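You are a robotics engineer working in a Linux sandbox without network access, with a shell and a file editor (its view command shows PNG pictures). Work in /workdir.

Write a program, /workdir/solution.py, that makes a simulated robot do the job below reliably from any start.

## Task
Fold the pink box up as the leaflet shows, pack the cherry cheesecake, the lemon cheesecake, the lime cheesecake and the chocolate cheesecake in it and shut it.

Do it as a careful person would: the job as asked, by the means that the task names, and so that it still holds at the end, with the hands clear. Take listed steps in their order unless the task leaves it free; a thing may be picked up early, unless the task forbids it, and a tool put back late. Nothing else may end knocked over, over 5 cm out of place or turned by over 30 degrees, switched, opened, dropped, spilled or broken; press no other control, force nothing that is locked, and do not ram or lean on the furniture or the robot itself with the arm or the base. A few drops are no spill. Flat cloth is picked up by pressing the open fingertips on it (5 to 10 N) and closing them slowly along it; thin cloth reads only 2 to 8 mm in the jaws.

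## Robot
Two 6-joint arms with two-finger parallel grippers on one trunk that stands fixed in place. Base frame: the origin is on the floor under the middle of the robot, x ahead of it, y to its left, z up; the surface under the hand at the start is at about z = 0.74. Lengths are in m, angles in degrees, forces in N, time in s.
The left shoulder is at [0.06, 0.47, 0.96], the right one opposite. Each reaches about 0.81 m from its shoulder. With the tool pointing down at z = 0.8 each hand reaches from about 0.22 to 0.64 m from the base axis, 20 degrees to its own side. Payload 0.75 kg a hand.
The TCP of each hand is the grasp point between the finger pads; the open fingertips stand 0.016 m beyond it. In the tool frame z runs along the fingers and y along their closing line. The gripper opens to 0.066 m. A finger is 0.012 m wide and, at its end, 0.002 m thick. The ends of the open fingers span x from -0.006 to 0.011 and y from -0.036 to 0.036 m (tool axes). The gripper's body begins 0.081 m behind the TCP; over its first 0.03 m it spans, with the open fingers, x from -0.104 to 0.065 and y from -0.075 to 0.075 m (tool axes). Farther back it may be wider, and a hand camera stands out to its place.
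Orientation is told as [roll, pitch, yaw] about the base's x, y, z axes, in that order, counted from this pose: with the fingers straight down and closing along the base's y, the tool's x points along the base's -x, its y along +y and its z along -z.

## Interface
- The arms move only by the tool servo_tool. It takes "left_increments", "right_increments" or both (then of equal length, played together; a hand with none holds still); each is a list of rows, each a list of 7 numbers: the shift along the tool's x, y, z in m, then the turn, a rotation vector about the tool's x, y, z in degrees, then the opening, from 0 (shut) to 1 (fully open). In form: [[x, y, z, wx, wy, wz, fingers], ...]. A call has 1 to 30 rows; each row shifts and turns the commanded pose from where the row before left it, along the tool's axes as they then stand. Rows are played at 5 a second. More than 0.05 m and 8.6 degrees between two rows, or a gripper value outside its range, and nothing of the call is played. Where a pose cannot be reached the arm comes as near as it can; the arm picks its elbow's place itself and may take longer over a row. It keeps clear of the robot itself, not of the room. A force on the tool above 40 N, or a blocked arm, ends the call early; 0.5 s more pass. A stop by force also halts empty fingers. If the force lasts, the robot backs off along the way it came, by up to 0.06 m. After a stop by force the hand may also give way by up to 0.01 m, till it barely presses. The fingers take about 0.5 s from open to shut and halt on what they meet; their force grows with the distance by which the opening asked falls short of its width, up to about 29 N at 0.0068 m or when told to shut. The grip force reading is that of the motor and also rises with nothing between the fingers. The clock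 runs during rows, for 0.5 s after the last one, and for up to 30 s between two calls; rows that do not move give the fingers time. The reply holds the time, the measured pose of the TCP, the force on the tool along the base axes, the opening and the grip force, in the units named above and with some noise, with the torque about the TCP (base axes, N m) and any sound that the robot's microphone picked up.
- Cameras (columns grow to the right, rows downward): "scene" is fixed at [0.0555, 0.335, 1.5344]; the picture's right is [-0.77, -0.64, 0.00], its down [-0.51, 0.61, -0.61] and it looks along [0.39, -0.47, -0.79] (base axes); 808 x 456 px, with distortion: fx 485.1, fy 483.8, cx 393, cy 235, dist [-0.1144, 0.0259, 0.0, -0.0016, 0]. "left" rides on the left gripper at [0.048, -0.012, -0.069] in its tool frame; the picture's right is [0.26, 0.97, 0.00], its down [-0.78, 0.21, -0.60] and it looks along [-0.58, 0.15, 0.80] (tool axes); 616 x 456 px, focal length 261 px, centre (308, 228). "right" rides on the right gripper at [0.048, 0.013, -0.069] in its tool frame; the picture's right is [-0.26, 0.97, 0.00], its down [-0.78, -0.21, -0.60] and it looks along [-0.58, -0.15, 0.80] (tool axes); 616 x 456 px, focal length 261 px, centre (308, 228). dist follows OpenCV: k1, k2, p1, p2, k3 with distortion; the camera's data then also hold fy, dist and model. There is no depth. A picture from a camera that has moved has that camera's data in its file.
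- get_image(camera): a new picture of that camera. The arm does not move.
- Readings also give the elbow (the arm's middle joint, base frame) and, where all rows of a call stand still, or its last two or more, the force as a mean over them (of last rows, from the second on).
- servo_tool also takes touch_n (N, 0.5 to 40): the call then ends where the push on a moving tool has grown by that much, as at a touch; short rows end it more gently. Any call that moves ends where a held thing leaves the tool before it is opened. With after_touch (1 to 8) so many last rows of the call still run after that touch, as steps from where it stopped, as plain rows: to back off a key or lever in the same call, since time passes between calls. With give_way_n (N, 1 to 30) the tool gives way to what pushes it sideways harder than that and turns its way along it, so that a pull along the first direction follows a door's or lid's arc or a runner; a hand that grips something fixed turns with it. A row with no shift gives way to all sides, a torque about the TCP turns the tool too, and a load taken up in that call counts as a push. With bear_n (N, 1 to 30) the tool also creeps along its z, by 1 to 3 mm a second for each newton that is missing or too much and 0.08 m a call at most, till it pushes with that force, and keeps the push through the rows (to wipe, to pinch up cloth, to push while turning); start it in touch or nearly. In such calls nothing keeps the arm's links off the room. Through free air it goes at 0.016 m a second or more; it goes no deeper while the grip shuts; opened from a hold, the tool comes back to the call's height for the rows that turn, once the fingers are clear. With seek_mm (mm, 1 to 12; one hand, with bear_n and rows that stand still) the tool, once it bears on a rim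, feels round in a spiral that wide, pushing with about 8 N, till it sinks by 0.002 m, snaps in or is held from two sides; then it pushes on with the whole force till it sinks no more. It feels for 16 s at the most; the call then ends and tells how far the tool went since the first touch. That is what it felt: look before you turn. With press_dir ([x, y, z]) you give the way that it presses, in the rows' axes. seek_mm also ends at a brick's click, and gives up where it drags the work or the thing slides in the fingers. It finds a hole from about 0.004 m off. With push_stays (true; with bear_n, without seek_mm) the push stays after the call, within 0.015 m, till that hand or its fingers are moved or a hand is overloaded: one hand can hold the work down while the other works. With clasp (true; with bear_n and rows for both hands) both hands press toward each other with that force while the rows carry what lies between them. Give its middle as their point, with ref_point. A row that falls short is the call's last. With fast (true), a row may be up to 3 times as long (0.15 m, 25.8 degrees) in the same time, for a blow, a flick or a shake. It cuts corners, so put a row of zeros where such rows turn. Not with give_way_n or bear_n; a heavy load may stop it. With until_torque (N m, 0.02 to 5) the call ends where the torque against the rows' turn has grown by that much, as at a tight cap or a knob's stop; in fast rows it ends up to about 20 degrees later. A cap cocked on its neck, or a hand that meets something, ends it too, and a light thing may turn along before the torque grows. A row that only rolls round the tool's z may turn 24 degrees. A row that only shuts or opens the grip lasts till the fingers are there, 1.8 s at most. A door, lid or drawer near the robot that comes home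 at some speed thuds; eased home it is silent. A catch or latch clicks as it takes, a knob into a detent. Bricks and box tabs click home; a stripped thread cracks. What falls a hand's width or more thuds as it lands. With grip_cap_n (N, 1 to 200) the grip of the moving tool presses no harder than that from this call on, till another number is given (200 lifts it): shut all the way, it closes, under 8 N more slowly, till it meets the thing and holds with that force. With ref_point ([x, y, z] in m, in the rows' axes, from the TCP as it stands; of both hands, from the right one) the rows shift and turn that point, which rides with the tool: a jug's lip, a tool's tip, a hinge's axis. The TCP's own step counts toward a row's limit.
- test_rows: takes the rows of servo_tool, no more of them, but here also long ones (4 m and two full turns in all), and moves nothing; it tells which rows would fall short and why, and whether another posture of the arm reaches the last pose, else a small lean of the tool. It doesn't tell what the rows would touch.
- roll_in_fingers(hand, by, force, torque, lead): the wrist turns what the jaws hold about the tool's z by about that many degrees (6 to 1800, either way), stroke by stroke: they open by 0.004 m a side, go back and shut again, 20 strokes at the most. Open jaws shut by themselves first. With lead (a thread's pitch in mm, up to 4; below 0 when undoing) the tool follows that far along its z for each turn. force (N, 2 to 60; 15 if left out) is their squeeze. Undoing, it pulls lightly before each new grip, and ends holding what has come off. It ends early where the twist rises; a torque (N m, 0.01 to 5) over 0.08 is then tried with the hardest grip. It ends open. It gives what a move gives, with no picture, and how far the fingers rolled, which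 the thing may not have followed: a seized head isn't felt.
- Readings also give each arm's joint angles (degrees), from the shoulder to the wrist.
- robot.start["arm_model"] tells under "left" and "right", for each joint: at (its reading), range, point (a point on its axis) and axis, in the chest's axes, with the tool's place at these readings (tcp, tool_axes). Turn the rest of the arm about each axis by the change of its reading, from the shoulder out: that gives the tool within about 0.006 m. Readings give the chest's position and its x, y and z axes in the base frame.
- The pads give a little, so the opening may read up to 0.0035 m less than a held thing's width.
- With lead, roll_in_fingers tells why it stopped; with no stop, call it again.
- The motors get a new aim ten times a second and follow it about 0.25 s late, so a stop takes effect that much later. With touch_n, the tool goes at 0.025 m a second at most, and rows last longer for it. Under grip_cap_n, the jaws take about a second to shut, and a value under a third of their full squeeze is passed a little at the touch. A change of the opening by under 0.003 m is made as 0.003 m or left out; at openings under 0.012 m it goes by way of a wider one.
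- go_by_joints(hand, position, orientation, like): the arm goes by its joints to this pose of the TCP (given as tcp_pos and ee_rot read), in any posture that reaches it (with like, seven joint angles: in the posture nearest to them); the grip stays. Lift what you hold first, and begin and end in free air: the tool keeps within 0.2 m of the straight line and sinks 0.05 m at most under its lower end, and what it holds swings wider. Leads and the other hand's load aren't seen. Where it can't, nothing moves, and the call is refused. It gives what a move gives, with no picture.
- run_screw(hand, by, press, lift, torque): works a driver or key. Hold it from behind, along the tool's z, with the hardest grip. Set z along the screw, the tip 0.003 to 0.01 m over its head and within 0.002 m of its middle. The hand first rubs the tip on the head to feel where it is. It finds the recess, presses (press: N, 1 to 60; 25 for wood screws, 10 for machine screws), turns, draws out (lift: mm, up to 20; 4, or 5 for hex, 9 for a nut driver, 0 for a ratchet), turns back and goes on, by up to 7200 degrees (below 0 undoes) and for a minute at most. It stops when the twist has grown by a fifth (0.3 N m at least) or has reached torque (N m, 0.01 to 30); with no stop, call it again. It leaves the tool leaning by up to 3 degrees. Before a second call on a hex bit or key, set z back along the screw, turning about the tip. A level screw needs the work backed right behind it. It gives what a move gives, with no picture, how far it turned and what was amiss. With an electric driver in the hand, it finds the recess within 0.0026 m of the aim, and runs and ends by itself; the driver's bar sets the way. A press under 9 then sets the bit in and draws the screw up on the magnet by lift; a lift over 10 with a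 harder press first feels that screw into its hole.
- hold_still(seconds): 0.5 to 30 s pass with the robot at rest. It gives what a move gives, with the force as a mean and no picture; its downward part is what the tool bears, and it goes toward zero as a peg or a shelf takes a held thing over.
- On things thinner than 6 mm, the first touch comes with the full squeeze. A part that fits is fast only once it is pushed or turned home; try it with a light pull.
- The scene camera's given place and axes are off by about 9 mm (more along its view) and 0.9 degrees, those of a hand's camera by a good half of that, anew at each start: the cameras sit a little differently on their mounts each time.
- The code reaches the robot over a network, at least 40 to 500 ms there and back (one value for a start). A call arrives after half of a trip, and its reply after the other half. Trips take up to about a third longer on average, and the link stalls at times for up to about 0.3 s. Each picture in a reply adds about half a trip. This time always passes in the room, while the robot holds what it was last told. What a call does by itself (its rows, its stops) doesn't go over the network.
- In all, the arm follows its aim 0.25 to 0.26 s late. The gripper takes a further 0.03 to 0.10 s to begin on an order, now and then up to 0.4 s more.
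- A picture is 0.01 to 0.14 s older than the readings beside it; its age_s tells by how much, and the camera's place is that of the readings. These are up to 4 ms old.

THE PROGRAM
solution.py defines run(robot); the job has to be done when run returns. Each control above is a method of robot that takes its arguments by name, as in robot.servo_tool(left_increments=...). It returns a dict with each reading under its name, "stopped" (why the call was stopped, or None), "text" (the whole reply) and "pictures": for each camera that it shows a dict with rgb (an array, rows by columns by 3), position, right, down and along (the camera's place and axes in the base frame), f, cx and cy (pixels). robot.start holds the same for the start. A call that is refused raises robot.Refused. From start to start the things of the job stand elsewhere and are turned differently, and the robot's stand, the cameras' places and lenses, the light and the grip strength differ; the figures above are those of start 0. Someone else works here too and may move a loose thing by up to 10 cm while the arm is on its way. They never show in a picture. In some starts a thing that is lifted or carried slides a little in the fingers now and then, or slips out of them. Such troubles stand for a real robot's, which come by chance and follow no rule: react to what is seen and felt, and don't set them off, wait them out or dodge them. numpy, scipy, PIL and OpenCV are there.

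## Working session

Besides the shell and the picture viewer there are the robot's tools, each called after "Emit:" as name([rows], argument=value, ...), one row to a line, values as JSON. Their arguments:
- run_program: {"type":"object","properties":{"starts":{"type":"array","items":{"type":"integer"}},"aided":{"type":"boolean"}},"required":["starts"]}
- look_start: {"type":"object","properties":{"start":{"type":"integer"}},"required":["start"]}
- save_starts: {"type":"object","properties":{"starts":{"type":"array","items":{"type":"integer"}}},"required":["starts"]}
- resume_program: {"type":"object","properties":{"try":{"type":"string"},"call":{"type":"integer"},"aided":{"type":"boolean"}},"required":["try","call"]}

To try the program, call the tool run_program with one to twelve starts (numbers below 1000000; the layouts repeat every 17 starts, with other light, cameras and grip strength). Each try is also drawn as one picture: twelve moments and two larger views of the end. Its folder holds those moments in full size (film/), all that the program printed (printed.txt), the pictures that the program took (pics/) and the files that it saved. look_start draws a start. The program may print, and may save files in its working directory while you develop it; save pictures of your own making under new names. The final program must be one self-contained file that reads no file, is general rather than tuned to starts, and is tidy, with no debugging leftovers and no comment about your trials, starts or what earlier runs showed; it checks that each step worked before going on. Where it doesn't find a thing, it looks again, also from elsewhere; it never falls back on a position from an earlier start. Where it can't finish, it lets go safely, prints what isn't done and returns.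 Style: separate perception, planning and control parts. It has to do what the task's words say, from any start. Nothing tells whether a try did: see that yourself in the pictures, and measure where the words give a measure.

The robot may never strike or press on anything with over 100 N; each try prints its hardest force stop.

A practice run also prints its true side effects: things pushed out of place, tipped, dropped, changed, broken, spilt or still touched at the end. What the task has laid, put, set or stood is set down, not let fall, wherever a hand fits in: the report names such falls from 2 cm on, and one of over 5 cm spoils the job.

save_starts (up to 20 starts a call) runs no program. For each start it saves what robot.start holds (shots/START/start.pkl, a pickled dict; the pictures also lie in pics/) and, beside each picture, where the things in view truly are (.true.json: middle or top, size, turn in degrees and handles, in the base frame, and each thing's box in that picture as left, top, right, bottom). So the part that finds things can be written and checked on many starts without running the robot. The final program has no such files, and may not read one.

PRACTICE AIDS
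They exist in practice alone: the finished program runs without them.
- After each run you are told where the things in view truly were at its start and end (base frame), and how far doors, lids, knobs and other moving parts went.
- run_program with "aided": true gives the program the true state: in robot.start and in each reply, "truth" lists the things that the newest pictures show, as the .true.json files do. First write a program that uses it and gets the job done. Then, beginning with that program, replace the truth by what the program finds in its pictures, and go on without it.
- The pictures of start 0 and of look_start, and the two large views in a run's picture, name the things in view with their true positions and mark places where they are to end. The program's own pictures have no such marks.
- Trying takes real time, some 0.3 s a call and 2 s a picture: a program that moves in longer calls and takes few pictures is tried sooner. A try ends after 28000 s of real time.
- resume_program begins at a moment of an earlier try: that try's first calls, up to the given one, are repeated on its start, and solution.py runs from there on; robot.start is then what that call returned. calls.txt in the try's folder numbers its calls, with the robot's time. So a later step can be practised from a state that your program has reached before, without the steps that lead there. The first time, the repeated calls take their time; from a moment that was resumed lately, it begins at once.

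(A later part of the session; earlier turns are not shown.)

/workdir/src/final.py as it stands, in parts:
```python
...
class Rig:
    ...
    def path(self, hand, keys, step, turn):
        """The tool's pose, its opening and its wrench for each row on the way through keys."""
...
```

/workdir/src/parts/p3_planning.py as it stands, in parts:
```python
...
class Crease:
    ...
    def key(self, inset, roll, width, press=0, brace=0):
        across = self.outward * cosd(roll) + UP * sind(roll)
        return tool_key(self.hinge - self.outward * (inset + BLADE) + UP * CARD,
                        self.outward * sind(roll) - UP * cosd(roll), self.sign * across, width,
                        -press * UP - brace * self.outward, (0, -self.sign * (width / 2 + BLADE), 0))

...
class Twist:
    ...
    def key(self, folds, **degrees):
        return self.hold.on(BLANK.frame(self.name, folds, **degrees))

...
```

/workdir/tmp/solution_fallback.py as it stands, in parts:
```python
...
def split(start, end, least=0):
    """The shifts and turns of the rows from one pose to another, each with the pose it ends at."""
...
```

View /workdir/tmp/m1.png

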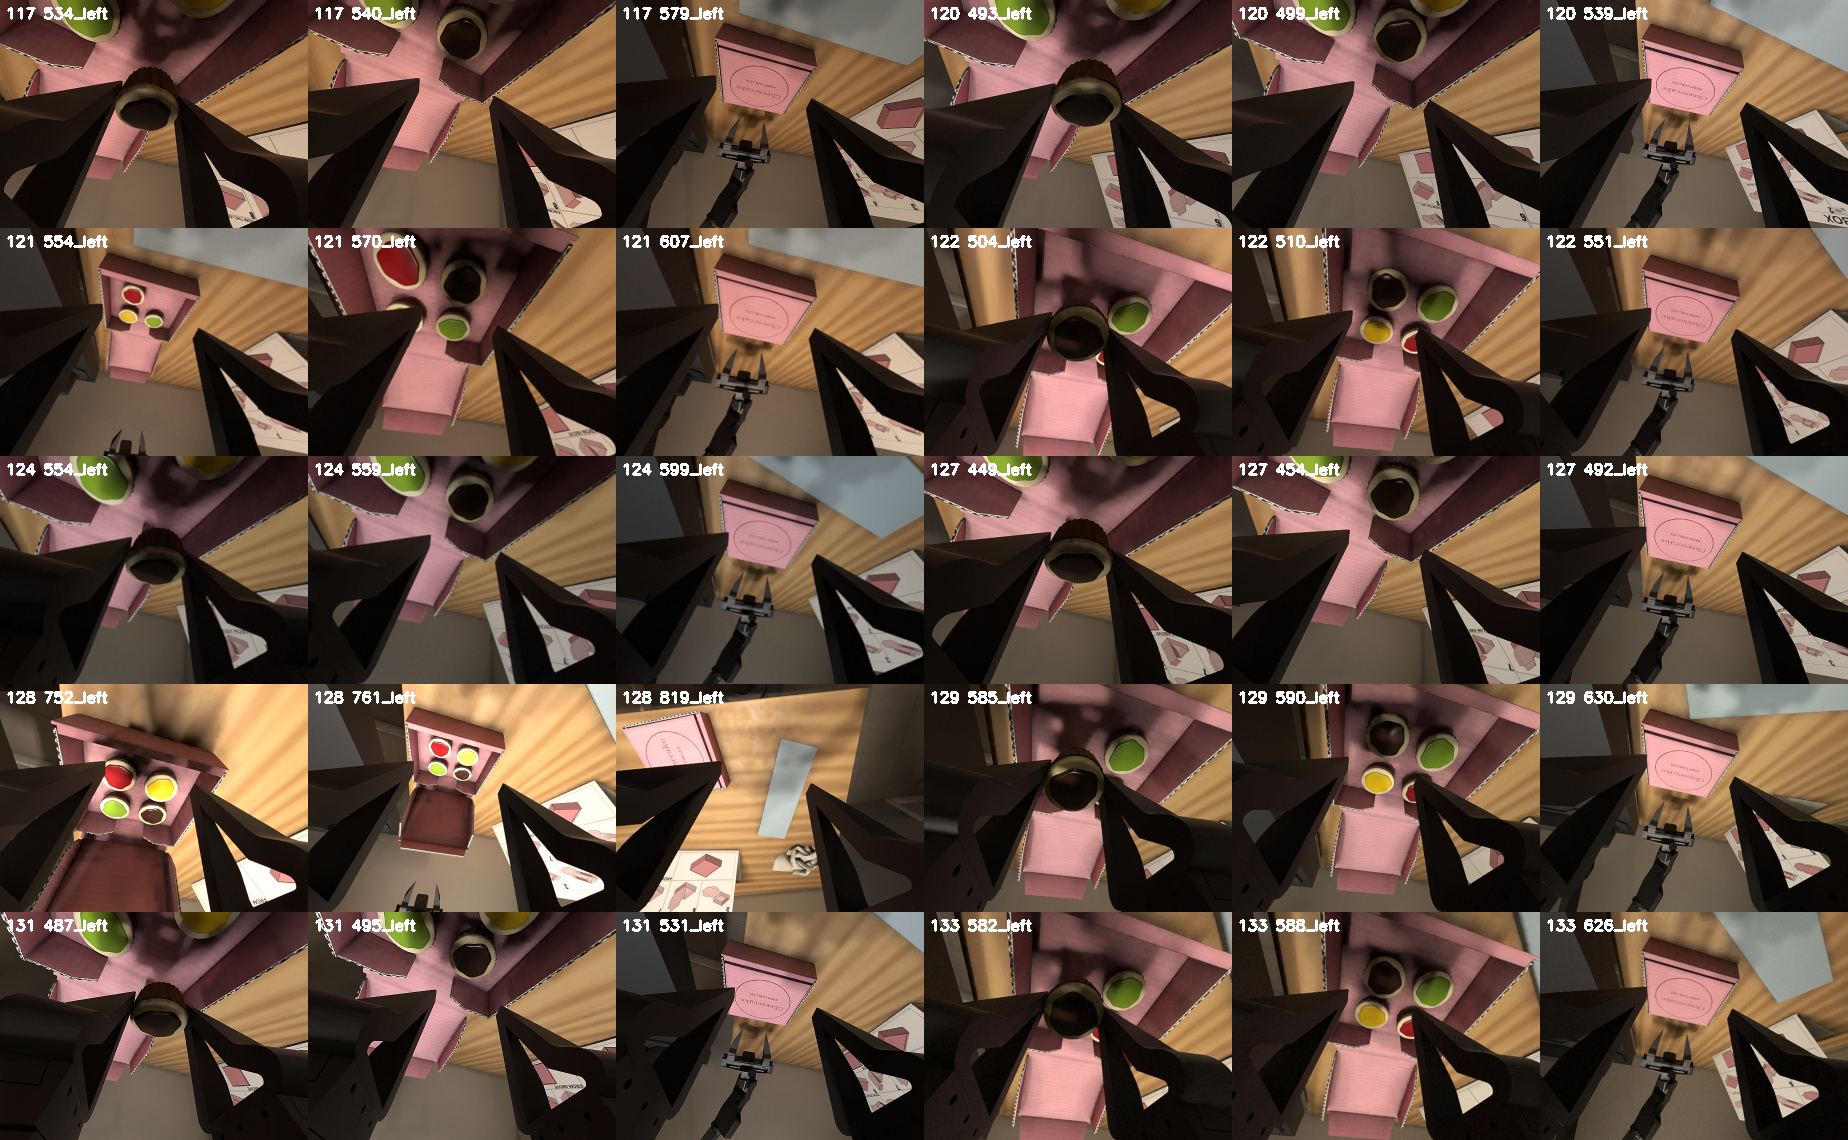

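```bash
cd /workdir; cp solution.py tmp/solution_fallback.py; rm -rf tmp/parts_067; cp -r src/parts tmp/parts_067; cd tmp; python3 - <<'EOF'
import glob,cv2,numpy as np
fs=sorted(glob.glob('/workdir/runs/067_start128/pics/*.png'),key=lambda f:int(f.split('/')[-1].split('_')[0]))
print(' '.join(f.split('/')[-1][:-4].replace('_left','L').replace('_right','R').replace('_scene','S') for f in fs))
left=[f for f in fs if 'left' in f]
ims=[]
for f in left[::len(left)//16][:16]:
    o=cv2.resize(cv2.imread(f),(462,342));cv2.putText(o,f.split('/')[-1][:-4],(5,18),0,.6,(0,255,0),2);ims.append(o)
cv2.imwrite('m1.png',np.vstack([np.hstack(ims[i:i+4]) for i in range(0,len(ims),4)]))
EOF
```

```text
000S 000L 000R 003S 004R 008S 009R 012R 013L 016L 020R 035R 037R 053R 056R 069R 072R 080R 082R 095R 098R 108R 110R 124R 126R 138R 140R 151R 153R 166R 170R 176R 178L 183R 185L 189R 191L 196R 198L 202R 210R 219L 225R 227L 236R 245R 255R 257R 269R 273R 281R 283R 295R 297R 301L 307L 309L 338L 342R 343L 344S 347L 352R 355L 360R 361L 362S 365L 375R 378L 382R 383L 384S 387L 392R 394R 396L 400R 401L 402S 405L 410R 412R 414L 418R 419L 420S 423L 428R 430R 432L 436R 437L 438S 441L 446R 448R 450L 454R 455L 456S 459L 472R 474L 482R 490R 492R 501R 503R 509R 512L 516R 517L 518S 521L 526R 528L 532R 533L 534S 537L 542R 544L 548R 549L 550S 553L 558R 560L 564R 565L 566S 569L 574R 576L 580R 581L 582S 585L 594L 597R 598L 599S 602L 608L 611R 612L 613S 616L 618L 622L 627L 633L 635L 638R 639L 640S 643L 648L 653L 661L 663L 665L 670L 675L 682L 684L 688R 689L 690S 693L 697L 702L 708L 712L 716R 717L 718S 723R 729L 731L 736L 742L 744L 749L 752L 761L 764L 770L 772L 784L 787R 788L 789S 792L 797L 801R 802L 803S 806L 815L 818R 819L 820S
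```

View /workdir/tmp/m1.png

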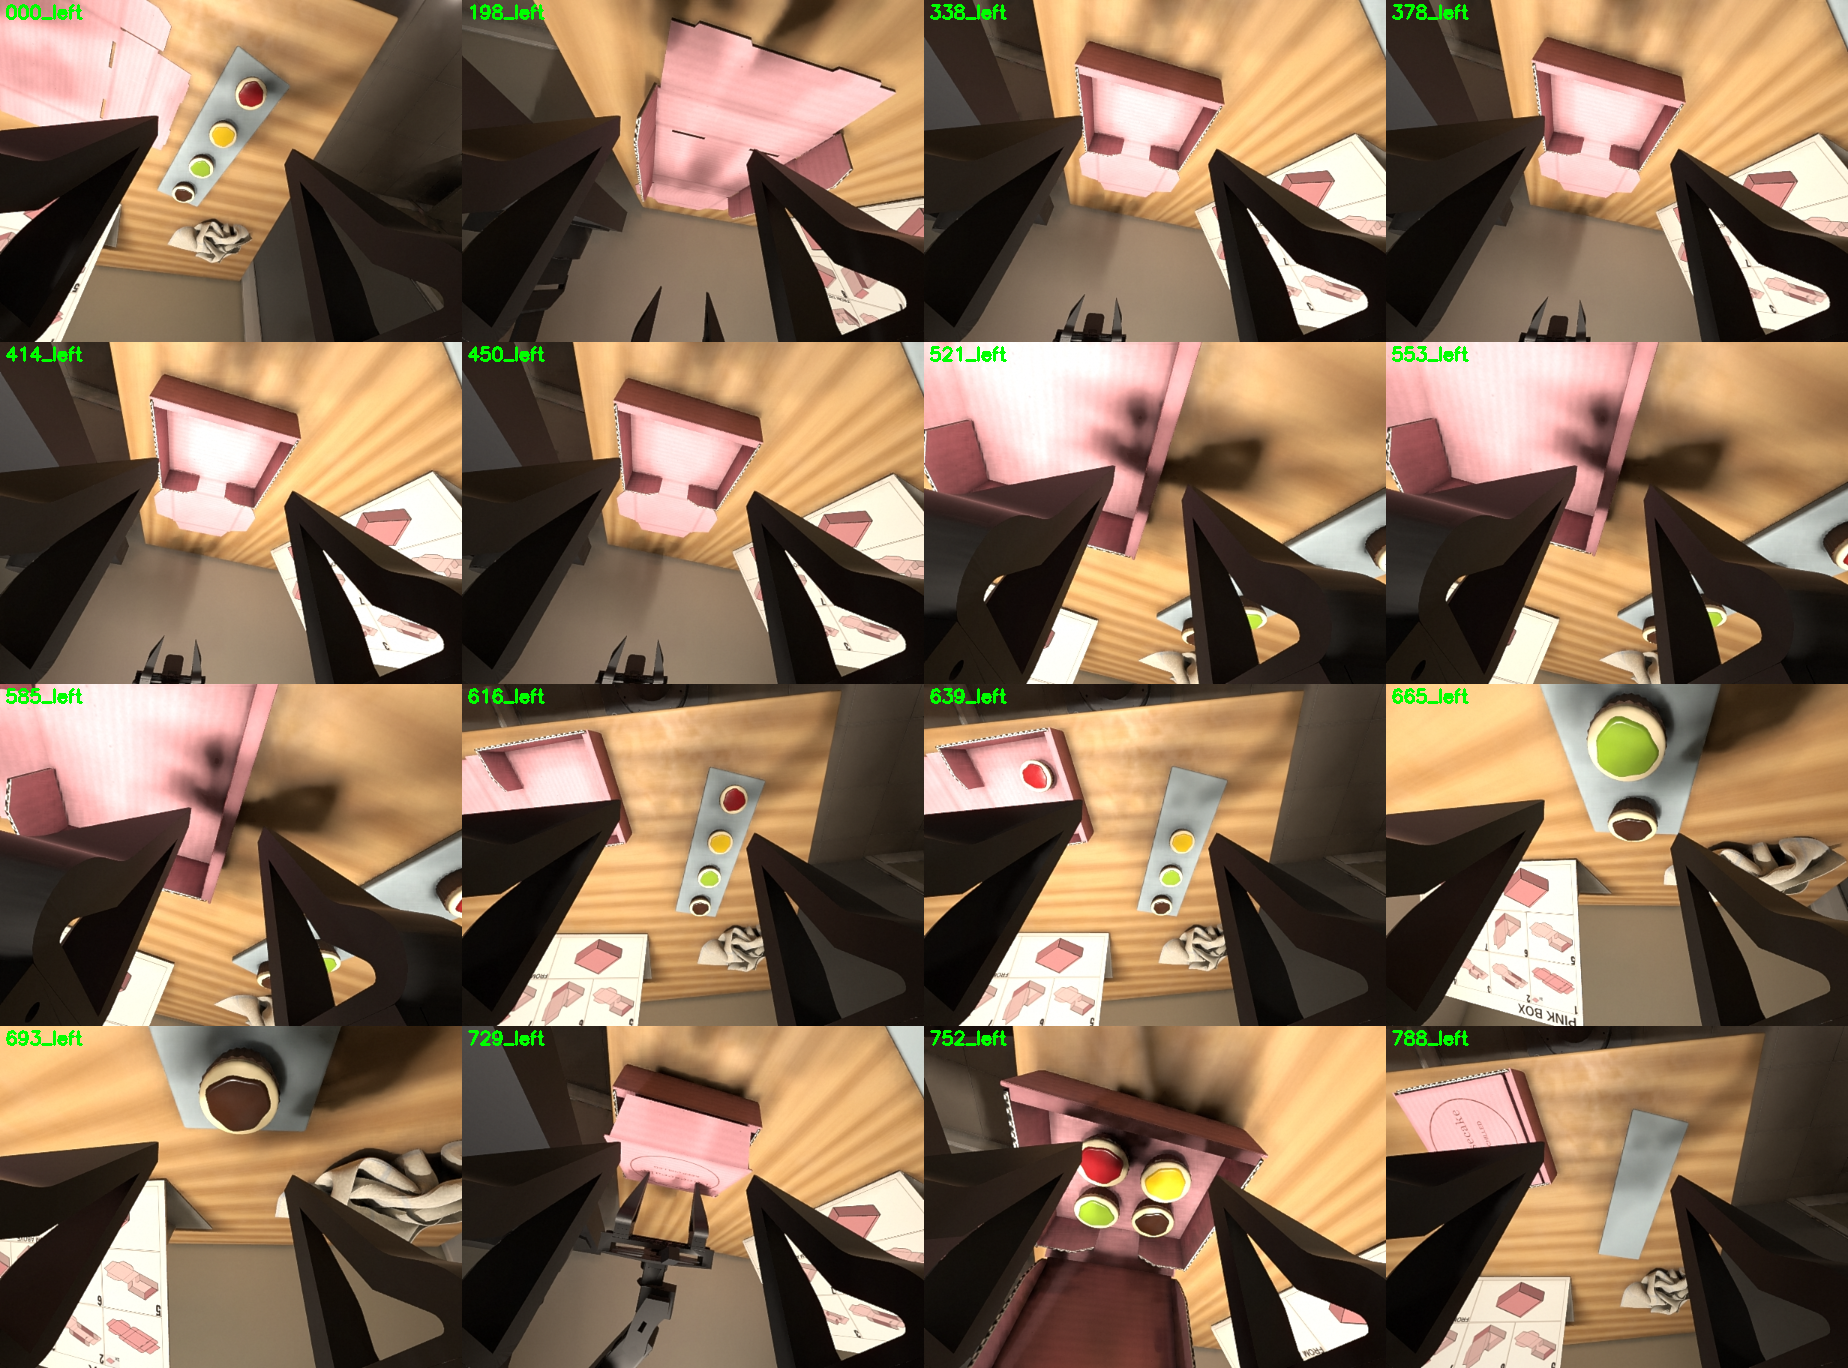

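```bash
cd /workdir; sed -n 1,365p src/parts/p2_perception.py
```

```text
# ==================================================================================================
# Perception: pictures, the box's outline, the state of the world, the cakes and their board
# ==================================================================================================

def camera_pose(data):
    return axes_pose([data['right'], data['down'], data['along']], data['position'])


def tool_pose(reply, hand):
    turn = Rotation.from_euler('xyz', reply[hand + '_ee_rot'], degrees=True).as_matrix()
    return pose(turn @ FINGERS_DOWN, reply[hand + '_tcp_pos'])


class Picture:
    """A camera's picture with its lens, and with its pixels sorted into card, robot and others."""

    SHRINK = 4                               # silhouettes are compared at this reduction

    def __init__(self, camera, data):
        rgb = np.asarray(data['rgb'], np.float32)
        self.camera, self.joints = camera, None
        self.height, self.width = rgb.shape[:2]
        self.focal = np.array([data['f'], data.get('fy', data['f'])])
        self.centre = np.array([data['cx'], data['cy']]) - 0.5
        self.distortion = None if data.get('dist') is None else np.array(data['dist'], float)
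        self.colour = cv2.GaussianBlur(rgb, (0, 0), 0.7)
        smooth = cv2.GaussianBlur(rgb, (0, 0), 1.0)
        self.pink = np.log(smooth + 4) @ np.float32([1, -2, 1])
        self.light = np.ascontiguousarray(smooth[..., 0])
        self.reduced = (self.width // self.SHRINK, self.height // self.SHRINK)
        self.card_pink = self.dark = self.robot = self.evidence = None

    def covered(self, pieces):
        """The mask of convex pieces that are given by their corners in the camera's frame."""
        mask = np.zeros((self.height, self.width), np.uint8)
        for corners in pieces:
            if corners[:, 2].min() > 0.012:
                pixels = np.clip(self.pixel(corners), -3000, 3000).astype(np.int32)
                cv2.fillConvexPoly(mask, cv2.convexHull(pixels), 1)
        return cv2.dilate(mask, np.ones((5, 5), np.uint8)).astype(np.float32)

    def gauge(self, frames):
        """Find how pink and how bright the card is, mainly where its panels are expected."""
        expected = cv2.resize(self.silhouette(frames), (self.width, self.height))
        lit = (self.light > 0.3 * np.percentile(self.light, 90)) & (self.robot == 0)
        counts, bins = np.histogram(self.pink[lit], np.arange(0.2, 0.56, 0.02),
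                                    weights=1.0 + 10 * expected[lit])
        typical = bins[np.argmax(counts)] + 0.01
        card = lit & (np.abs(self.pink - typical) < 0.06)
        self.card_pink = typical - 0.13
        self.dark = 0.25 * np.median(self.light[card]) if card.any() else 30

    def sort_pixels(self, robot, cakes, frames):
        """Blank out the robot and the cakes, and let the other pixels vote for or against card."""
        self.robot = self.covered(robot)
        self.gauge(frames)
        self.light[(self.robot > 0) & (self.pink < self.card_pink) | (self.covered(cakes) > 0)] = 0
        lit, pink = self.light > self.dark, self.pink > self.card_pink
        joined = cv2.morphologyEx(np.uint8(lit & pink), cv2.MORPH_CLOSE, np.ones((13, 13), np.uint8))
        other = (self.pink < self.card_pink - 0.05) & (joined == 0)      # not a white cut face
        votes = lit * (1.0 * pink - other)
        self.evidence = cv2.resize(np.float32(votes), self.reduced, interpolation=cv2.INTER_AREA)

    def pixel(self, points):
        """Where points in the camera's frame are pictured."""
        flat = points[..., :2] / np.maximum(points[..., 2:], 1e-3)
        if self.distortion is not None:
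            k1, k2, p1, p2, k3 = self.distortion
            x, y, r = flat[..., 0], flat[..., 1], np.minimum(dot(flat, flat), 2.0)
            skew = [2 * p1 * x * y + p2 * (r + 2 * x * x), p1 * (r + 2 * y * y) + 2 * p2 * x * y]
            flat = flat * (1 + k1 * r + k2 * r ** 2 + k3 * r ** 3)[..., None] + np.stack(skew, -1)
        return flat * self.focal + self.centre

    def inside(self, pixels, margin=2):
        corner = np.array([self.width, self.height]) - 1
        return np.all((pixels > margin) & (pixels < corner - margin), axis=-1)

    def shows(self, points, margin=2):
        depth = points[..., 2]
        ahead = (depth > 0.03) & (np.abs(points[..., :2]).max(-1) < 1.3 * depth)
        return ahead & self.inside(self.pixel(points), margin)

    @staticmethod
    def sample(image, pixels):
        """An image's values at a two-dimensional array of pixels."""
        if not pixels.size:
            return np.zeros(pixels.shape[:2] + image.shape[2:])
        return cv2.remap(image, np.float32(pixels), None, cv2.INTER_LINEAR,
                         borderMode=cv2.BORDER_REPLICATE)

    def lit(self, pixels):
        return self.inside(pixels, 1) & (self.sample(self.light, pixels) > self.dark)

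    def silhouette(self, frames):
        """The reduced mask of the card, whose panels' frames are given in the camera's."""
        mask = np.zeros(self.reduced[::-1], np.uint8)
        for piece in BLANK.pieces:
            frame = frames[piece.panel]
            corners = piece.corners @ frame[:3, :2].T + frame[:3, 3] + frame[:3, 2] * CARD * MM / 2
            if corners[:, 2].max() > 0.03:
                eighths = np.clip((self.pixel(corners) + 0.5) / self.SHRINK * 8 - 4, -3e4, 3e4)
                cv2.fillConvexPoly(mask, eighths.astype(np.int32), 1, shift=3)
        return mask

    def core(self, mask, line):
        """The votes within a silhouette, away from its border and from the cut faces on a line."""
        mask = cv2.erode(mask, None)
        for (x, y), radius in zip(line.pixel / self.SHRINK, line.gain * CARD * MM / self.SHRINK):
            cv2.circle(mask, (int(x), int(y)), int(radius), 0, -1)
        return self.evidence[mask > 0]


Outline = namedtuple('Outline', 'point across pixel normal gain panel outer')


def outline(picture, camera, frames):
    """The visible points of the card's edges, for a camera in the box frame.

    across is the way out of the pink in which a point has to move to cross its edge in the picture,
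    gain the pixels that it crosses for a metre. An outer point has the table or a white cut face
    beside it, the others have card that lies farther off.
    """
    panel, _, along, outward, face, hole = BLANK.rim
    eye, axes, turns = camera[:3, 3], camera[:3, :3], frames[panel, :3, :3]
    point = BLANK.rim_points(frames)
    along, outward = (np.einsum('nij,nj->ni', turns, way) for way in (along, outward))
    facing = turns[:, :, 2] * face[:, None]
    faced = dot(facing, eye - point) > 0
    keep = faced | BLANK.is_cut & (dot(outward, eye - point) > 0)
    keep &= picture.shows((point - eye) @ axes, 4)
    point, along, outward, facing, faced, panel, hole, cut = (
        values[keep] for values in (point, along, outward, facing, faced, panel, hole, BLANK.is_cut))

    ray = point - eye
    across = unit(np.cross(ray, along))
    across *= np.sign(np.where(faced, dot(across, outward), -dot(across, facing)))[:, None]
    pixel = picture.pixel(ray @ axes)
    tangent, crossing = ((picture.pixel((ray + 1e-4 * way) @ axes) - pixel) / 1e-4
                         for way in (along, across))
    normal = unit(np.c_[tangent[:, 1], -tangent[:, 0]])
    normal *= np.sign(dot(normal, crossing))[:, None]
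    gain = dot(normal, crossing) + 1e-6

    strip = np.clip(-dot(across, facing), 0, 1) * CARD * MM * gain
    probes = [ray + across * (past / gain)[:, None] for past in (-3, 0, strip + 1, strip + 3)]
    before, on, near, far = (BLANK.cast(frames, eye, np.vstack(probes)).reshape(4, -1) - 1) * norm(ray)
    outer = np.isinf(near) & np.isinf(far) | hole & (np.abs(far) < 0.004) & (gain > 900)
    step = ~hole & (np.minimum(near, far) > 0.006) & np.isfinite(near + far)
    white = cut & ~hole & (strip > 3) & (near > -0.004)
    good = np.where(faced, outer | step | white, white & (before > 0.006))
    good &= (on > -0.0007) & np.isfinite(before) & (norm(tangent) > 0.25 * gain)
    return Outline(*(v[good] for v in (point, across, pixel, normal, gain, panel, outer | white)))


def edge_offsets(picture, line, reach):
    """How many pixels from each outline point the pictured edge lies, and the weight of that."""
    steps = np.arange(-reach - 3, reach + 3.01, 0.5)
    pixels = line.pixel[:, None] + steps[:, None] * line.normal[:, None]
    pink, colour = picture.sample(picture.pink, pixels), picture.sample(picture.colour, pixels)
    usable = picture.lit(pixels)
    at = np.arange(6, len(steps) - 6)
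    from_card = usable[:, at - 5] & usable[:, at] & usable[:, at + 5] \
        & (pink[:, at - 5] > picture.card_pink)
    fading = (pink[:, at - 3] - pink[:, at + 3]) * (pink[:, at + 5] < picture.card_pink - 0.08)
    shade = np.log(colour[..., 0] + 4)
    shading = np.abs(shade[:, at - 2] - shade[:, at + 2]) * (pink[:, at + 5] > picture.card_pink)
    strength = np.where(line.outer[:, None], np.maximum(fading, 0), shading) * from_card
    best = np.argmax(strength * np.exp(-0.5 * (steps[at] / (0.8 * reach)) ** 2), axis=1)
    rows = np.arange(len(best))

    window = colour[rows[:, None], best[:, None] + np.arange(1, 12)]
    contrast = (window[:, 0] - window[:, -1])[:, None]
    blend = np.clip(dot(window - window[:, -1:], contrast) / (dot(contrast, contrast) + 1e-6), 0, 1)
    offset = np.where(line.outer, steps[best + 1] + 0.5 * blend.sum(1) - 0.25, steps[best + 6])
    found = strength[rows, best]
    return offset, np.where(line.outer, found > 0.12, 0.5 * (found > 0.05))


def finger_edges(width):
    """Points on the edges of the open fingers, the edges' directions and the ways off them."""
    edges = (((7.4, BLADE, 16), (15.43, 19.41, -24), np.linspace(0.08, 0.75, 14), (1, 0, 0)),
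             ((-2.43, 0, 16), (-16.77, 3.91, -24), np.linspace(0.08, 1.2, 18), (-1, -1, 0)),
             ((7.4, 0, 16), (-2.43, 0, 16), np.linspace(0.25, 0.8, 6), (0, -1, 0.3)))
    rows = []
    for side, (start, end, parts, away) in itertools.product((1, -1), edges):
        start, end = ((np.array(p) * MM + [0, width / 2, 0]) * [1, side, 1] for p in (start, end))
        rows += [(start + part * (end - start), end - start, np.multiply(away, [1, side, 1]))
                 for part in parts]
    return [np.array(column) for column in zip(*rows)]


def robust_update(mean, covariance, start, measure, reaches, noise):
    """An iterated Kalman update that discounts outliers, begun at the state start.

    measure(state, reach) gives the Jacobian, offsets and weights of the edges found within reach.
    Returns the new state, its covariance, and the size of each offset that is left.
    """
    state, information = start.copy(), np.linalg.inv(covariance)
    for reach in reaches:
        jacobian, offset, weight = measure(state, reach)
        change = np.zeros(len(state))
        for width in [reach / 2] + [reach / 4] * 5:
            left = (offset - jacobian @ change) / width
            trust = weight / (1 + left ** 2) ** 2 / max(noise, reach / 5) ** 2
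            normal = jacobian.T @ (jacobian * trust[:, None]) + information
            change = np.linalg.solve(
                normal, jacobian.T @ (trust * offset) - information @ (state - mean))
        state += change
    covariance = np.linalg.inv(normal)
    left = np.where(weight > 0, np.abs(offset - jacobian @ change), np.inf)
    return state, (covariance + covariance.T) / 2, left


@dataclass
class Fit:
    """A state fitted to pictures, and how well they bear it out."""
    state: np.ndarray
    covariance: np.ndarray
    edges: int                               # outline points that are in the open
    matched: int                             # those of them that lie on a pictured edge
    cover: float                             # pink within the silhouette, less what is not pink
    stray: float                             # share of the silhouette that is not pink

    @property
    def good(self):
        share = np.interp(self.stray, (0.002, 0.01, 0.05, 0.1), (0.42, 0.55, 0.6, 0.85))
        return self.matched >= share * (self.edges - 8) and self.stray < 0.1 and self.cover > 50

    @property
    def sure(self):
        return self.good and self.matched >= 0.82 * (self.edges - 8)

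    def or_else(self, other, lead):
        """This fit, unless another good one is the only good one or has a lead over it."""
        ahead = other.cover + other.matched > self.cover + self.matched + lead
        return other if other.good and (ahead or not self.good) else self


class World:
    """One Kalman filter for the arms' errors, the cameras' mounts, the box's place and its folds.

    Each arm has fixed offsets of its joints and offsets that wander as its posture changes.
    """

    OFFSETS = {'left': slice(0, 6), 'right': slice(6, 12)}
    WANDER = {'left': slice(12, 18), 'right': slice(18, 24)}
    MOUNT = {'left': slice(24, 30), 'right': slice(30, 36), 'scene': slice(36, 42)}
    PLACE = [42, 43, 44]
    FOLDS = 45
    WANDER_SIZE = np.radians([0.25, 0.25, 0.3, 0.45, 0.45, 0.4])
    REACHES = (40, 30, 20, 12, 8, 5, 3, 2.5)

    def __init__(self, start, arms):
        self.arms = arms
        self.scene = camera_pose(start['pictures']['scene'])
        self.last_seen = {hand: arms[hand].joints for hand in HANDS}
        self.board = None
        self.cakes = {}                      # flavour -> the middle of a loose cake's top
        self.packed = {}                     # flavour -> the same of a packed one, in the box frame
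        self.held = None                     # the frame of a cake's top in the left tool's
        self.state = np.zeros(self.FOLDS + BLANK.count)
        spread = np.full(len(self.state), 1e-4)
        for hand in HANDS:
            spread[self.OFFSETS[hand]] = np.radians([1.5, 1.2, 1.2, 3, 3, 3])
            spread[self.WANDER[hand]] = self.WANDER_SIZE
            spread[self.MOUNT[hand]] = 0.004, 0.004, 0.007, 0.006, 0.006, 0.006
        spread[self.MOUNT['scene']] = 0.01, 0.01, 0.01, 0.012, 0.012, 0.012
        self.covariance = np.diag(spread ** 2)

    @property
    def place(self):
        return self.state[self.PLACE]

    @property
    def box(self):
        return on_table(self.place)

    @property
    def folds(self):
        return self.state[self.FOLDS:].copy()

    def angle(self, *names):
        """The sum of these folds, in degrees."""
        return float(np.degrees(sum(self.folds[BLANK.index[name]] for name in names)))

    def reset(self, index, value, spread):
        self.state[index] = value
        self.covariance[index] = self.covariance[:, index] = 0
        self.covariance[index, index] = spread ** 2

    def expect(self, spread, **degrees):
        """Folds were changed, and are now thought to be at these angles."""
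        for name, angle in degrees.items():
            self.reset(self.FOLDS + BLANK.index[name], np.radians(angle), np.radians(spread))

    def loosen(self, spread, *names):
        """Folds may have changed by about so many degrees."""
        indices = [self.FOLDS + BLANK.index[name] for name in names]
        self.covariance[indices, indices] += np.radians(spread) ** 2

    def nudge(self, shift, turn, place=None):
        """The box may have moved by about so many millimetres and degrees, or was put at a place."""
        self.covariance[self.PLACE, self.PLACE] += np.array([shift * MM] * 2 + [np.radians(turn)]) ** 2
        if place is not None:
            self.state[self.PLACE] = place

    def memory(self, hand, joints):
        """How much of the wandering offsets still holds at these joints."""
        return np.exp(-norm(joints - self.last_seen[hand]) / 1.2)

    def offsets(self, hand, joints):
        """True joint angles less their readings."""
        wander = self.state[self.WANDER[hand]] * self.memory(hand, joints)
        return self.state[self.OFFSETS[hand]] + wander

    def tool(self, hand):
        arm = self.arms[hand]
        return arm.kinematics.forward(arm.joints + self.offsets(hand, arm.joints))

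    def camera(self, picture, state=None):
        """The true pose of a picture's camera, and its change with the state."""
        state, name = self.state if state is None else state, picture.camera
        jacobian = np.zeros((6, len(state)))
        given = self.scene
        if name in HANDS:
            joints = picture.joints + state[self.OFFSETS[name]] + state[self.WANDER[name]]
            tool, axes, points = self.arms[name].kinematics.links(joints)
            given = tool @ self.arms[name].mount
        error = state[self.MOUNT[name]]
        camera = given @ pose(rot(error[3:]), error[:3])
        jacobian[:, self.MOUNT[name]] = np.kron(np.eye(2), given[:3, :3])
        if name in HANDS:
            by_joint = np.vstack([np.cross(axes, camera[:3, 3] - points).T, axes.T])
            jacobian[:, self.OFFSETS[name]] = jacobian[:, self.WANDER[name]] = by_joint
        return camera, jacobian

    def picture(self, camera, data):
        """Prepare a new picture, letting the folds creep and its arm's offsets wander first."""
        picture = Picture(camera, data)
        for name in list(BLANK.panels)[1:]:
            self.loosen(np.clip(self.angle(name) / 30, 0.1, 1), name)
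        if camera in HANDS:
            arm, wander = self.arms[camera], self.WANDER[camera]
            picture.joints = arm.kinematics.solve(
                camera_pose(data) @ inverse(arm.mount), arm.joints)[0]
            kept = self.memory(camera, arm.joints)
            self.state[wander] *= kept
            self.covariance[wander] *= kept
            self.covariance[:, wander] *= kept
            self.covariance[wander, wander] += np.diag(
                self.WANDER_SIZE ** 2 * (1 - kept ** 2) + np.radians(0.03) ** 2)
            self.last_seen[camera] = arm.joints
        self.sort_pixels(picture)
        return picture

    def sort_pixels(self, picture):
        view = inverse(self.camera(picture)[0])
        cakes = [pose(position=top) for top in self.cake_tops().values()]
        cakes += [] if self.held is None else [self.tool('left') @ self.held]
        picture.sort_pixels([apply(view, part) for hand in HANDS for part in self.robot_parts(hand)],
                            [apply(view @ cake, CAKE_HULL) for cake in cakes],
                            view @ self.box @ BLANK.frames(self.folds))
```

```bash
cd /workdir; sed -n 365,600p src/parts/p2_perception.py
```

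```text
    def over_board(self, point):
        return self.board is None or bool(np.all(
            np.abs(apply(inverse(on_table(self.board)), point)[:2]) < np.array(BOARD_SIZE[:2]) * MM / 2))

    def cake_tops(self):
        return {**self.cakes, **{name: apply(self.box, top) for name, top in self.packed.items()}}

    def robot_parts(self, hand):
        """Convex pieces that cover an arm and its gripper."""
        arm, block = self.arms[hand], cuboid(*[(-45, 45)] * 3)
        shoulder, elbow, _, wrist = arm.kinematics.links(arm.joints)[2][1:5]
        return [apply(self.tool(hand), piece) for piece in hand_parts(hand, arm.width)] + [
            np.vstack([block + elbow, block + end]) for end in (shoulder, wrist)]

    def fit_mount(self, picture):
        """Correct a hand camera's mount by where it shows its own open fingers."""
        arm, mount = self.arms[picture.camera], self.MOUNT[picture.camera]
        points, along, away = finger_edges(arm.width)
        red = np.ascontiguousarray(picture.colour[..., 0])

        def pixels(error, shift=0):
            view = inverse(arm.mount @ pose(rot(error[3:]), error[:3]))
            return picture.pixel(apply(view, points + shift))

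        def measure(state, reach):
            error = state[mount]
            pixel = pixels(error)
            tangent = pixels(error, 0.01 * along) - pixel
            normal = unit(np.c_[tangent[:, 1], -tangent[:, 0]])
            normal *= np.sign(dot(normal, pixels(error, MM * away) - pixel))[:, None]
            steps = np.arange(-reach - 3, reach + 3.01, 0.5)
            line = picture.sample(red, pixel[:, None] + steps[:, None] * normal[:, None])
            at = np.arange(6, len(steps) - 6)
            rise = np.log((line[:, at + 4] + 10) / (line[:, at - 4] + 10)) * (line[:, at + 4] > 60)
            best = rise.argmax(1)
            window = line[np.arange(len(best))[:, None], best[:, None] + np.arange(13)]
            finger = (window - window[:, -1:]) / (window[:, :1] - window[:, -1:] + 1e-6)
            jacobian = np.zeros((len(points), len(state)))
            jacobian[:, mount] = np.transpose(
                [dot(pixels(error + change) - pixel, normal) / 1e-6 for change in np.eye(6) * 1e-6])
            offset = steps[best] + 0.5 * np.clip(finger, 0, 1).sum(1) - 0.25
            return jacobian, offset, 1.0 * (rise.max(1) > 0.45)

        state, covariance, left = robust_update(
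            self.state, self.covariance, self.state, measure, (45, 30, 20, 12, 6, 3), 0.6)
        good = np.mean(left < 0.8) > 0.6
        if good:
            self.state, self.covariance = state, covariance
        return good

    def silhouettes(self, pictures, cameras, state):
        frames = on_table(state[self.PLACE]) @ BLANK.frames(state[self.FOLDS:])
        return [picture.silhouette(inverse(camera) @ frames)
                for picture, camera in zip(pictures, cameras)]

    def fit(self, pictures, start=None, reach=20):
        """Fit the card's outline to the pictures' edges."""
        lines = {}

        def measure_one(picture, state, reach):
            camera, by_state = self.camera(picture, state)
            box, frames = on_table(state[self.PLACE]), BLANK.frames(state[self.FOLDS:])
            line = lines[picture] = outline(picture, inverse(box) @ camera, frames)
            point, across = apply(box, line.point), line.across @ box[:3, :3].T
            jacobian = -np.c_[across, np.cross(point - camera[:3, 3], across)] @ by_state
            jacobian[:, self.PLACE] = np.c_[across[:, :2], np.cross(line.point, line.across)[:, 2]]
            pivots, axes = BLANK.hinges(frames)
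            swing = np.cross(axes, line.point[:, None] - pivots)
            jacobian[:, self.FOLDS:] = dot(swing, line.across[:, None]) * BLANK.carried_by[line.panel]
            return (jacobian * line.gain[:, None], *edge_offsets(picture, line, reach))

        def measure(state, reach):
            return map(np.concatenate, zip(*(measure_one(p, state, reach) for p in pictures)))

        state, covariance, left = robust_update(
            self.state, self.covariance, self.state if start is None else start, measure,
            [r for r in self.REACHES if r <= reach], 1.2)
        in_the_open = np.concatenate([
            line.outer & p.lit(line.pixel[:, None] + [[-2.5], [2.5]] * line.normal[:, None]).all(1)
            for p, line in lines.items()])
        tolerance = np.maximum(1.5, MM * np.concatenate([line.gain for line in lines.values()]))
        masks = self.silhouettes(pictures, [self.camera(p, state)[0] for p in pictures], state)
        votes = np.concatenate([p.evidence[mask > 0] for p, mask in zip(pictures, masks)])
        core = np.concatenate([p.core(mask, lines[p]) for p, mask in zip(pictures, masks)])
        return Fit(state, covariance, int(in_the_open.sum()),
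                   int(np.sum(in_the_open & (left < tolerance))), float(votes.sum()),
                   float(np.sum(core < -0.5) / max(1, np.sum(np.abs(core) > 0.5))))

    def search(self, pictures, start, spans):
        """The state whose silhouette covers the pink best, with some entries free within spans."""
        indices, (low, high) = list(spans), np.array(list(spans.values())).T
        cameras = [self.camera(picture, start)[0] for picture in pictures]
        random = np.random.default_rng(0)

        def filled(values):
            state = start.copy()
            state[indices] = values
            return state

        def cover(values):
            masks = self.silhouettes(pictures, cameras, filled(values))
            departure = np.abs((values - start[indices]) / (high - low)).sum()
            return sum(p.evidence[m > 0].sum() for p, m in zip(pictures, masks)) - 10 * departure

        count = min(12 * len(spans) ** 2 + 12, 240)
        tried = np.vstack([start[indices], random.uniform(low, high, (count, len(spans)))])
        scores = np.array([cover(values) for values in tried])
        for scale in 0.17 * 0.65 ** np.arange(8):
            best = np.argsort(-scores)[:2 + len(spans)]
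            new = tried[random.choice(best, count // 3)]
            changed = random.uniform(size=new.shape) < max(0.5, 3 / len(spans))
            new += changed * random.normal(size=new.shape) * scale * (high - low)
            new = np.clip(new, low, high)
            tried = np.vstack([tried[best], new])
            scores = np.r_[scores[best], [cover(values) for values in new]]
        return filled(tried[np.argmax(scores)]), scores.max()

    def around(self, shift, turn):
        """Spans of the box's place within so many millimetres and degrees."""
        sizes = shift * MM, shift * MM, np.radians(turn)
        return {i: (self.state[i] - size, self.state[i] + size) for i, size in zip(self.PLACE, sizes)}

    def adopt(self, fit):
        if fit.good:
            self.state, self.covariance = fit.state, fit.covariance
        return fit.good

    def refit(self, pictures, guess, indices):
        """Fit from a guess, without what was believed about some entries of the state."""
        before = self.state.copy(), self.covariance.copy()
        for index in indices:
            self.reset(index, guess[index], 0.15 if index >= self.PLACE[2] else 0.03)
        fit = self.fit(pictures, guess, 30)
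        self.state, self.covariance = before
        return fit

    def follow(self, pictures, doubts=None, anywhere=False):
        """Update the box from pictures; doubts gives the range of folds that may be far off."""
        spans = {self.FOLDS + BLANK.index[name]: np.radians(span)
                 for name, span in (doubts or {}).items()}
        fit = self.fit(pictures)
        if spans and fit.good:
            guess, cover = self.search(pictures, fit.state, spans)
            changed = [i for i in spans if abs(guess[i] - fit.state[i]) > np.radians(6)]
            if changed and cover > fit.cover + 15:
                fit = fit.or_else(self.refit(pictures, guess, changed), 0)
        free = {*self.PLACE, *self.FOLDS + np.flatnonzero(np.abs(self.folds) > np.radians(5))}
        if not (fit.sure if anywhere else fit.good):
            fit = fit.or_else(self.refit(pictures, self.state, free), 25)
        return self.adopt(self.fit_widely(pictures, fit, spans, {*free, *spans}) if anywhere else fit)

    def fit_widely(self, pictures, fit, spans, free):
        """Try to better an unsure fit from other places of the box and other angles within spans."""
        def from_elsewhere(shift, turn):
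            guess = self.search(pictures, self.state, {**self.around(shift, turn), **spans})[0]
            return self.refit(pictures, guess, free)

        if not fit.sure:
            fit = fit.or_else(from_elsewhere(30, 10), 25)
        if not fit.good:
            fit = from_elsewhere(130, 45)
        for index, span in spans.items():
            for angle in np.linspace(*span, 6) if fit.good and not fit.sure else ():
                guess = fit.state.copy()
                guess[index] = angle
                fit = fit.or_else(self.refit(pictures, guess, free), 20)
        return fit

    def align(self, picture):
        """Fit the first picture of a camera whose pose is still several degrees off."""
        guess = self.search([picture], self.state, self.around(50, 12))[0]
        return self.adopt(self.fit([picture], guess, 30))

    def find_blank(self, pictures, cell=0.005):
        """Search the whole table for the flat blank."""
        grid, votes = level_grid(TABLE, (0.1, -0.75), (0.85, 0.5), cell), 0
        for picture in pictures:
            points = apply(inverse(self.camera(picture)[0]), grid)
            pixels = picture.pixel(points) / Picture.SHRINK
            votes += picture.shows(points) * picture.sample(picture.evidence, pixels)
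        template = np.zeros((131, 131), np.float32)
        for piece in BLANK.pieces:
            cv2.fillConvexPoly(template, np.int32(np.round(piece.corners[:, ::-1] / cell + 65)), 1)
        guess = self.state.copy()
        guess[self.PLACE] = best_match(grid, votes, template, range(0, 360, 3))[0]
        return self.adopt(self.refit(pictures, guess, self.PLACE))


def level_grid(height, low, high, cell):
    axes = [np.arange(a, b, cell) for a, b in zip(low, high)]
    return np.stack(np.meshgrid(*axes, [height], indexing='ij'), -1)[:, :, 0]


def best_match(grid, votes, template, turns):
    """The place (x, y, yaw) at which a square template gathers the most votes, and how many."""
    best, middle = (None, -np.inf), (len(template) - 1) / 2
    for turn in turns:
        turned = cv2.warpAffine(template, cv2.getRotationMatrix2D((middle, middle), turn, 1),
                                template.shape)
        score = cv2.filter2D(np.float32(votes), -1, turned, borderType=cv2.BORDER_CONSTANT)
        peak = np.unravel_index(score.argmax(), score.shape)
        if score[peak] > best[1]:
            best = np.r_[grid[peak][:2], np.radians(turn)], score[peak]
    return best


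def plan_view(picture, camera, height, low, high, cell):
    """A level plane's points, their log colours, and which of them are in the open."""
    grid = level_grid(height, low, high, cell)
    points = apply(inverse(camera), grid)
    pixels = picture.pixel(points)
    clear = picture.shows(points) & (picture.sample(picture.robot, pixels) < 0.5)
    return grid, np.log(picture.sample(picture.colour, pixels) + 6), clear


def find_board(views, cell=0.004):
    """The place of the blue-grey board from (picture, camera) views, or None."""
    votes = 0
    for picture, camera in views:
        grid, colour, clear = plan_view(picture, camera, TABLE + BOARD_SIZE[2] * MM,
                                        (0.15, -0.2), (0.72, 0.36), cell)
        if clear.sum() > 3000:
            clear &= colour[..., 1] > np.median(colour[..., 1][clear]) - 0.7
            blue = colour @ [-1, -1, 2] - 3 * np.maximum(0, colour @ [1, -2, 1] - 0.15)
            votes += clear * np.clip((blue - np.percentile(blue[clear], 35) - 0.75) / 0.3, -1, 1)
    if np.isscalar(votes):
        return None
    x, y = np.meshgrid(*[np.arange(-48, 49) * cell / MM] * 2, indexing='ij')
    beyond = np.maximum(np.abs(x) - BOARD_SIZE[0] / 2, np.abs(y) - BOARD_SIZE[1] / 2)
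    template = np.where(beyond < 0, 1.0, -1.0 * (beyond < 16)) / np.sum(beyond < 0)
    place, score = best_match(grid, votes, np.float32(template), range(-90, 90, 2))
    return place if score > 0.45 else None


Sighting = namedtuple('Sighting', 'score top tint')
```

Emit:
save_starts(starts=[128,200,201,202,203,204,205,206,207,208,209,210,211,212,213,214,215,216,217,218])

```text
shots/128: start.pkl, pics/000_scene.true.json, pics/000_right.true.json, pics/000_left.true.json
shots/200: start.pkl, pics/000_scene.true.json, pics/000_right.true.json, pics/000_left.true.json
shots/201: start.pkl, pics/000_scene.true.json, pics/000_right.true.json, pics/000_left.true.json
shots/202: start.pkl, pics/000_scene.true.json, pics/000_right.true.json, pics/000_left.true.json
shots/203: start.pkl, pics/000_scene.true.json, pics/000_right.true.json, pics/000_left.true.json
shots/204: start.pkl, pics/000_scene.true.json, pics/000_right.true.json, pics/000_left.true.json
shots/205: start.pkl, pics/000_scene.true.json, pics/000_right.true.json, pics/000_left.true.json
shots/206: start.pkl, pics/000_scene.true.json, pics/000_right.true.json, pics/000_left.true.json
shots/207: start.pkl, pics/000_scene.true.json, pics/000_right.true.json, pics/000_left.true.json
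shots/208: start.pkl, pics/000_scene.true.json, pics/000_right.true.json, pics/000_left.true.json
shots/209: start.pkl, pics/000_scene.true.json, pics/000_right.true.json, pics/000_left.true.json
shots/210: start.pkl, pics/000_scene.true.json, pics/000_right.true.json, pics/000_left.true.json
shots/211: start.pkl, pics/000_scene.true.json, pics/000_right.true.json, pics/000_left.true.json
shots/212: start.pkl, pics/000_scene.true.json, pics/000_right.true.json, pics/000_left.true.json
shots/213: start.pkl, pics/000_scene.true.json, pics/000_right.true.json, pics/000_left.true.json
shots/214: start.pkl, pics/000_scene.true.json, pics/000_right.true.json, pics/000_left.true.json
shots/215: start.pkl, pics/000_scene.true.json, pics/000_right.true.json, pics/000_left.true.json
shots/216: start.pkl, pics/000_scene.true.json, pics/000_right.true.json, pics/000_left.true.json
shots/217: start.pkl, pics/000_scene.true.json, pics/000_right.true.json, pics/000_left.true.json
shots/218: start.pkl, pics/000_scene.true.json, pics/000_right.true.json, pics/000_left.true.json
```

```bash
cd /workdir; ls shots | tr '\n' ' '; ls shots/200 shots/200/pics; python3 - <<'EOF'
import cv2,numpy as np
d='/workdir/runs/067_start128/pics/'
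im=cv2.imread(d+'338_left.png')[...,::-1]
for y in range(95,280,12):print(y,[im[y,x].tolist() for x in(190,260,300,330,420)])
print(im[330,490],im[350,540],im[260,520])
EOF
```

```text
0 1 10 11 111 114 12 128 13 14 15 16 2 200 201 202 203 204 205 206 207 208 209 210 211 212 213 214 215 216 217 218 3 4 5 6 7 8 9 shots/200:
pics
start.pkl

shots/200/pics:
000_left.json
000_left.png
000_left.true.json
000_right.json
000_right.png
000_right.true.json
000_scene.json
000_scene.png
000_scene.true.json
95 [[252, 201, 134], [140, 77, 62], [122, 65, 51], [112, 60, 47], [254, 203, 136]]
107 [[254, 203, 135], [255, 203, 201], [141, 79, 64], [128, 70, 56], [255, 200, 137]]
119 [[254, 201, 134], [255, 240, 238], [255, 192, 193], [131, 68, 61], [252, 196, 133]]
131 [[255, 204, 136], [255, 244, 243], [254, 242, 239], [255, 237, 234], [244, 185, 122]]
143 [[255, 202, 131], [252, 237, 236], [253, 244, 241], [255, 242, 239], [253, 194, 126]]
155 [[157, 118, 74], [254, 244, 242], [255, 247, 245], [255, 238, 236], [255, 216, 144]]
167 [[61, 47, 39], [254, 231, 229], [255, 241, 239], [254, 228, 226], [255, 208, 135]]
179 [[61, 47, 40], [251, 193, 192], [255, 248, 246], [255, 208, 203], [255, 200, 128]]
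191 [[64, 51, 42], [160, 84, 86], [254, 219, 217], [253, 181, 179], [247, 183, 113]]
203 [[63, 50, 41], [179, 102, 101], [255, 231, 230], [120, 66, 67], [255, 209, 140]]
215 [[73, 48, 24], [254, 229, 226], [255, 230, 223], [132, 70, 71], [115, 78, 40]]
227 [[227, 170, 106], [255, 224, 221], [255, 230, 227], [255, 243, 236], [30, 21, 17]]
239 [[212, 160, 105], [255, 219, 216], [254, 221, 216], [255, 233, 230], [29, 22, 18]]
251 [[104, 80, 56], [253, 208, 205], [255, 222, 220], [255, 224, 215], [30, 22, 20]]
263 [[94, 83, 71], [212, 161, 104], [214, 156, 95], [213, 154, 92], [29, 20, 18]]
275 [[105, 91, 76], [98, 67, 37], [202, 148, 90], [217, 163, 101], [15, 10, 6]]
[19 12  9] [19 13 10] [250 164 155]
```

```bash
cd /workdir/tmp; cat > expo.py <<'EOF'
import sys,glob,cv2,numpy as np,os
def stats(f):
    im=cv2.imread(f)[...,::-1].astype(np.float32);s=cv2.GaussianBlur(im,(0,0),1.);p=np.log(s+4)@np.float32([1,-2,1])
    card=(p>.2)&(s[...,0]>.4*np.percentile(s[...,0],95))&(s[...,2]>.8*s[...,1]);card=cv2.erode(np.uint8(card),np.ones((7,7)))>0
    wood=(p<.1)&(s[...,2]<.75*s[...,1])&(s[...,0]>.5*np.percentile(s[...,0],90))
    noise=np.median(np.abs(im-s)[cv2.erode(np.uint8(wood),np.ones((7,7)))>0])*1.5
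    c=np.median(s[card],0) if card.any() else np.zeros(3);w=np.median(s[wood],0)
    return dict(card=c,wood=w,noise=noise,pink=np.median(p[card]) if card.any() else 0,clip=(s[...,0]>250).mean())
if __name__=='__main__':
    rows=[];seen=set()
    for d in sorted(glob.glob('/workdir/shots/*'))+sorted(glob.glob('/workdir/runs/0[56]*_start*')):
        n=int(d.split('/')[-1].split('start')[-1])
        if n in seen or not os.path.exists(d+'/pics/000_left.png'):continue
        seen.add(n)
        for cam in('left','right','scene'):rows.append((n,cam,stats(d+f'/pics/000_{cam}.png')))
    print(len(seen),'starts')
    for name,key in(('woodR',lambda s:s['wood'][0]),('clip',lambda s:s['clip']),('noise',lambda s:s['noise']),('pink',lambda s:s['pink'] or .36),('woodB/R',lambda s:s['wood'][2]/s['wood'][0])):
        for cam in('left','right','scene'):
            r=sorted([(float(key(s)),n) for n,c,s in rows if c==cam]);f=lambda x:' '.join(f'{n}:{v:.3g}' for v,n in x)
            print(name,cam,'LOW',f(r[:4]),'MED %.3g'%r[len(r)//2][0],'HIGH',f(r[-6:]))
EOF
python3 expo.py 2>&1 | grep -v Warn
```

```text
78 starts
woodR left LOW 12:102 124:125 101:125 32:127 MED 145 HIGH 23:176 113:180 114:188 205:189 122:189 128:202
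woodR right LOW 40:102 20:104 209:108 6:110 MED 139 HIGH 217:162 203:162 128:163 109:169 113:178 200:205
woodR scene LOW 206:63.3 32:78.6 201:97.3 129:102 MED 130 HIGH 109:157 12:161 113:165 41:169 114:172 128:193
clip left LOW 2:0 3:0 4:0 6:0 MED 0.000441 HIGH 18:0.0624 26:0.0692 205:0.0782 23:0.0859 217:0.102 128:0.142
clip right LOW 1:0 2:0 3:0 4:0 MED 0 HIGH 203:0.000801 217:0.00119 214:0.00238 23:0.014 113:0.0336 200:0.243
clip scene LOW 0:0 1:0 3:0 4:0 MED 0 HIGH 2:0.0043 113:0.00553 44:0.0106 114:0.0123 41:0.0123 128:0.0547
noise left LOW 103:0.649 36:0.66 15:0.707 215:0.754 MED 1.08 HIGH 111:1.74 22:1.8 218:1.89 212:1.98 20:2.02 116:2.06
noise right LOW 127:0.624 6:0.628 35:0.64 26:0.641 MED 0.961 HIGH 208:1.67 11:1.83 103:1.87 217:1.92 20:1.93 41:2.01
noise scene LOW 205:0.731 111:0.732 210:0.766 110:0.798 MED 1.23 HIGH 6:1.98 18:2.01 208:2.02 121:2.31 44:2.36 206:2.56
pink left LOW 12:0.218 127:0.258 115:0.259 217:0.269 MED 0.323 HIGH 120:0.358 24:0.363 5:0.364 6:0.367 42:0.372 11:0.397
pink right LOW 16:0.266 200:0.278 26:0.28 1:0.287 MED 0.343 HIGH 201:0.377 29:0.377 6:0.382 5:0.382 207:0.396 131:0.406
pink scene LOW 210:0.276 116:0.294 12:0.295 206:0.297 MED 0.331 HIGH 201:0.375 101:0.376 110:0.39 24:0.391 5:0.396 6:0.404
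woodB/R left LOW 117:0.442 121:0.455 211:0.457 0:0.459 MED 0.503 HIGH 201:0.547 29:0.548 23:0.55 217:0.56 206:0.563 28:0.565
woodB/R right LOW 7:0.425 129:0.436 30:0.443 14:0.448 MED 0.507 HIGH 15:0.547 217:0.549 12:0.555 131:0.557 201:0.566 16:0.607
woodB/R scene LOW 110:0.409 27:0.447 16:0.454 205:0.455 MED 0.495 HIGH 201:0.562 13:0.566 23:0.571 217:0.572 32:0.578 206:0.661
```

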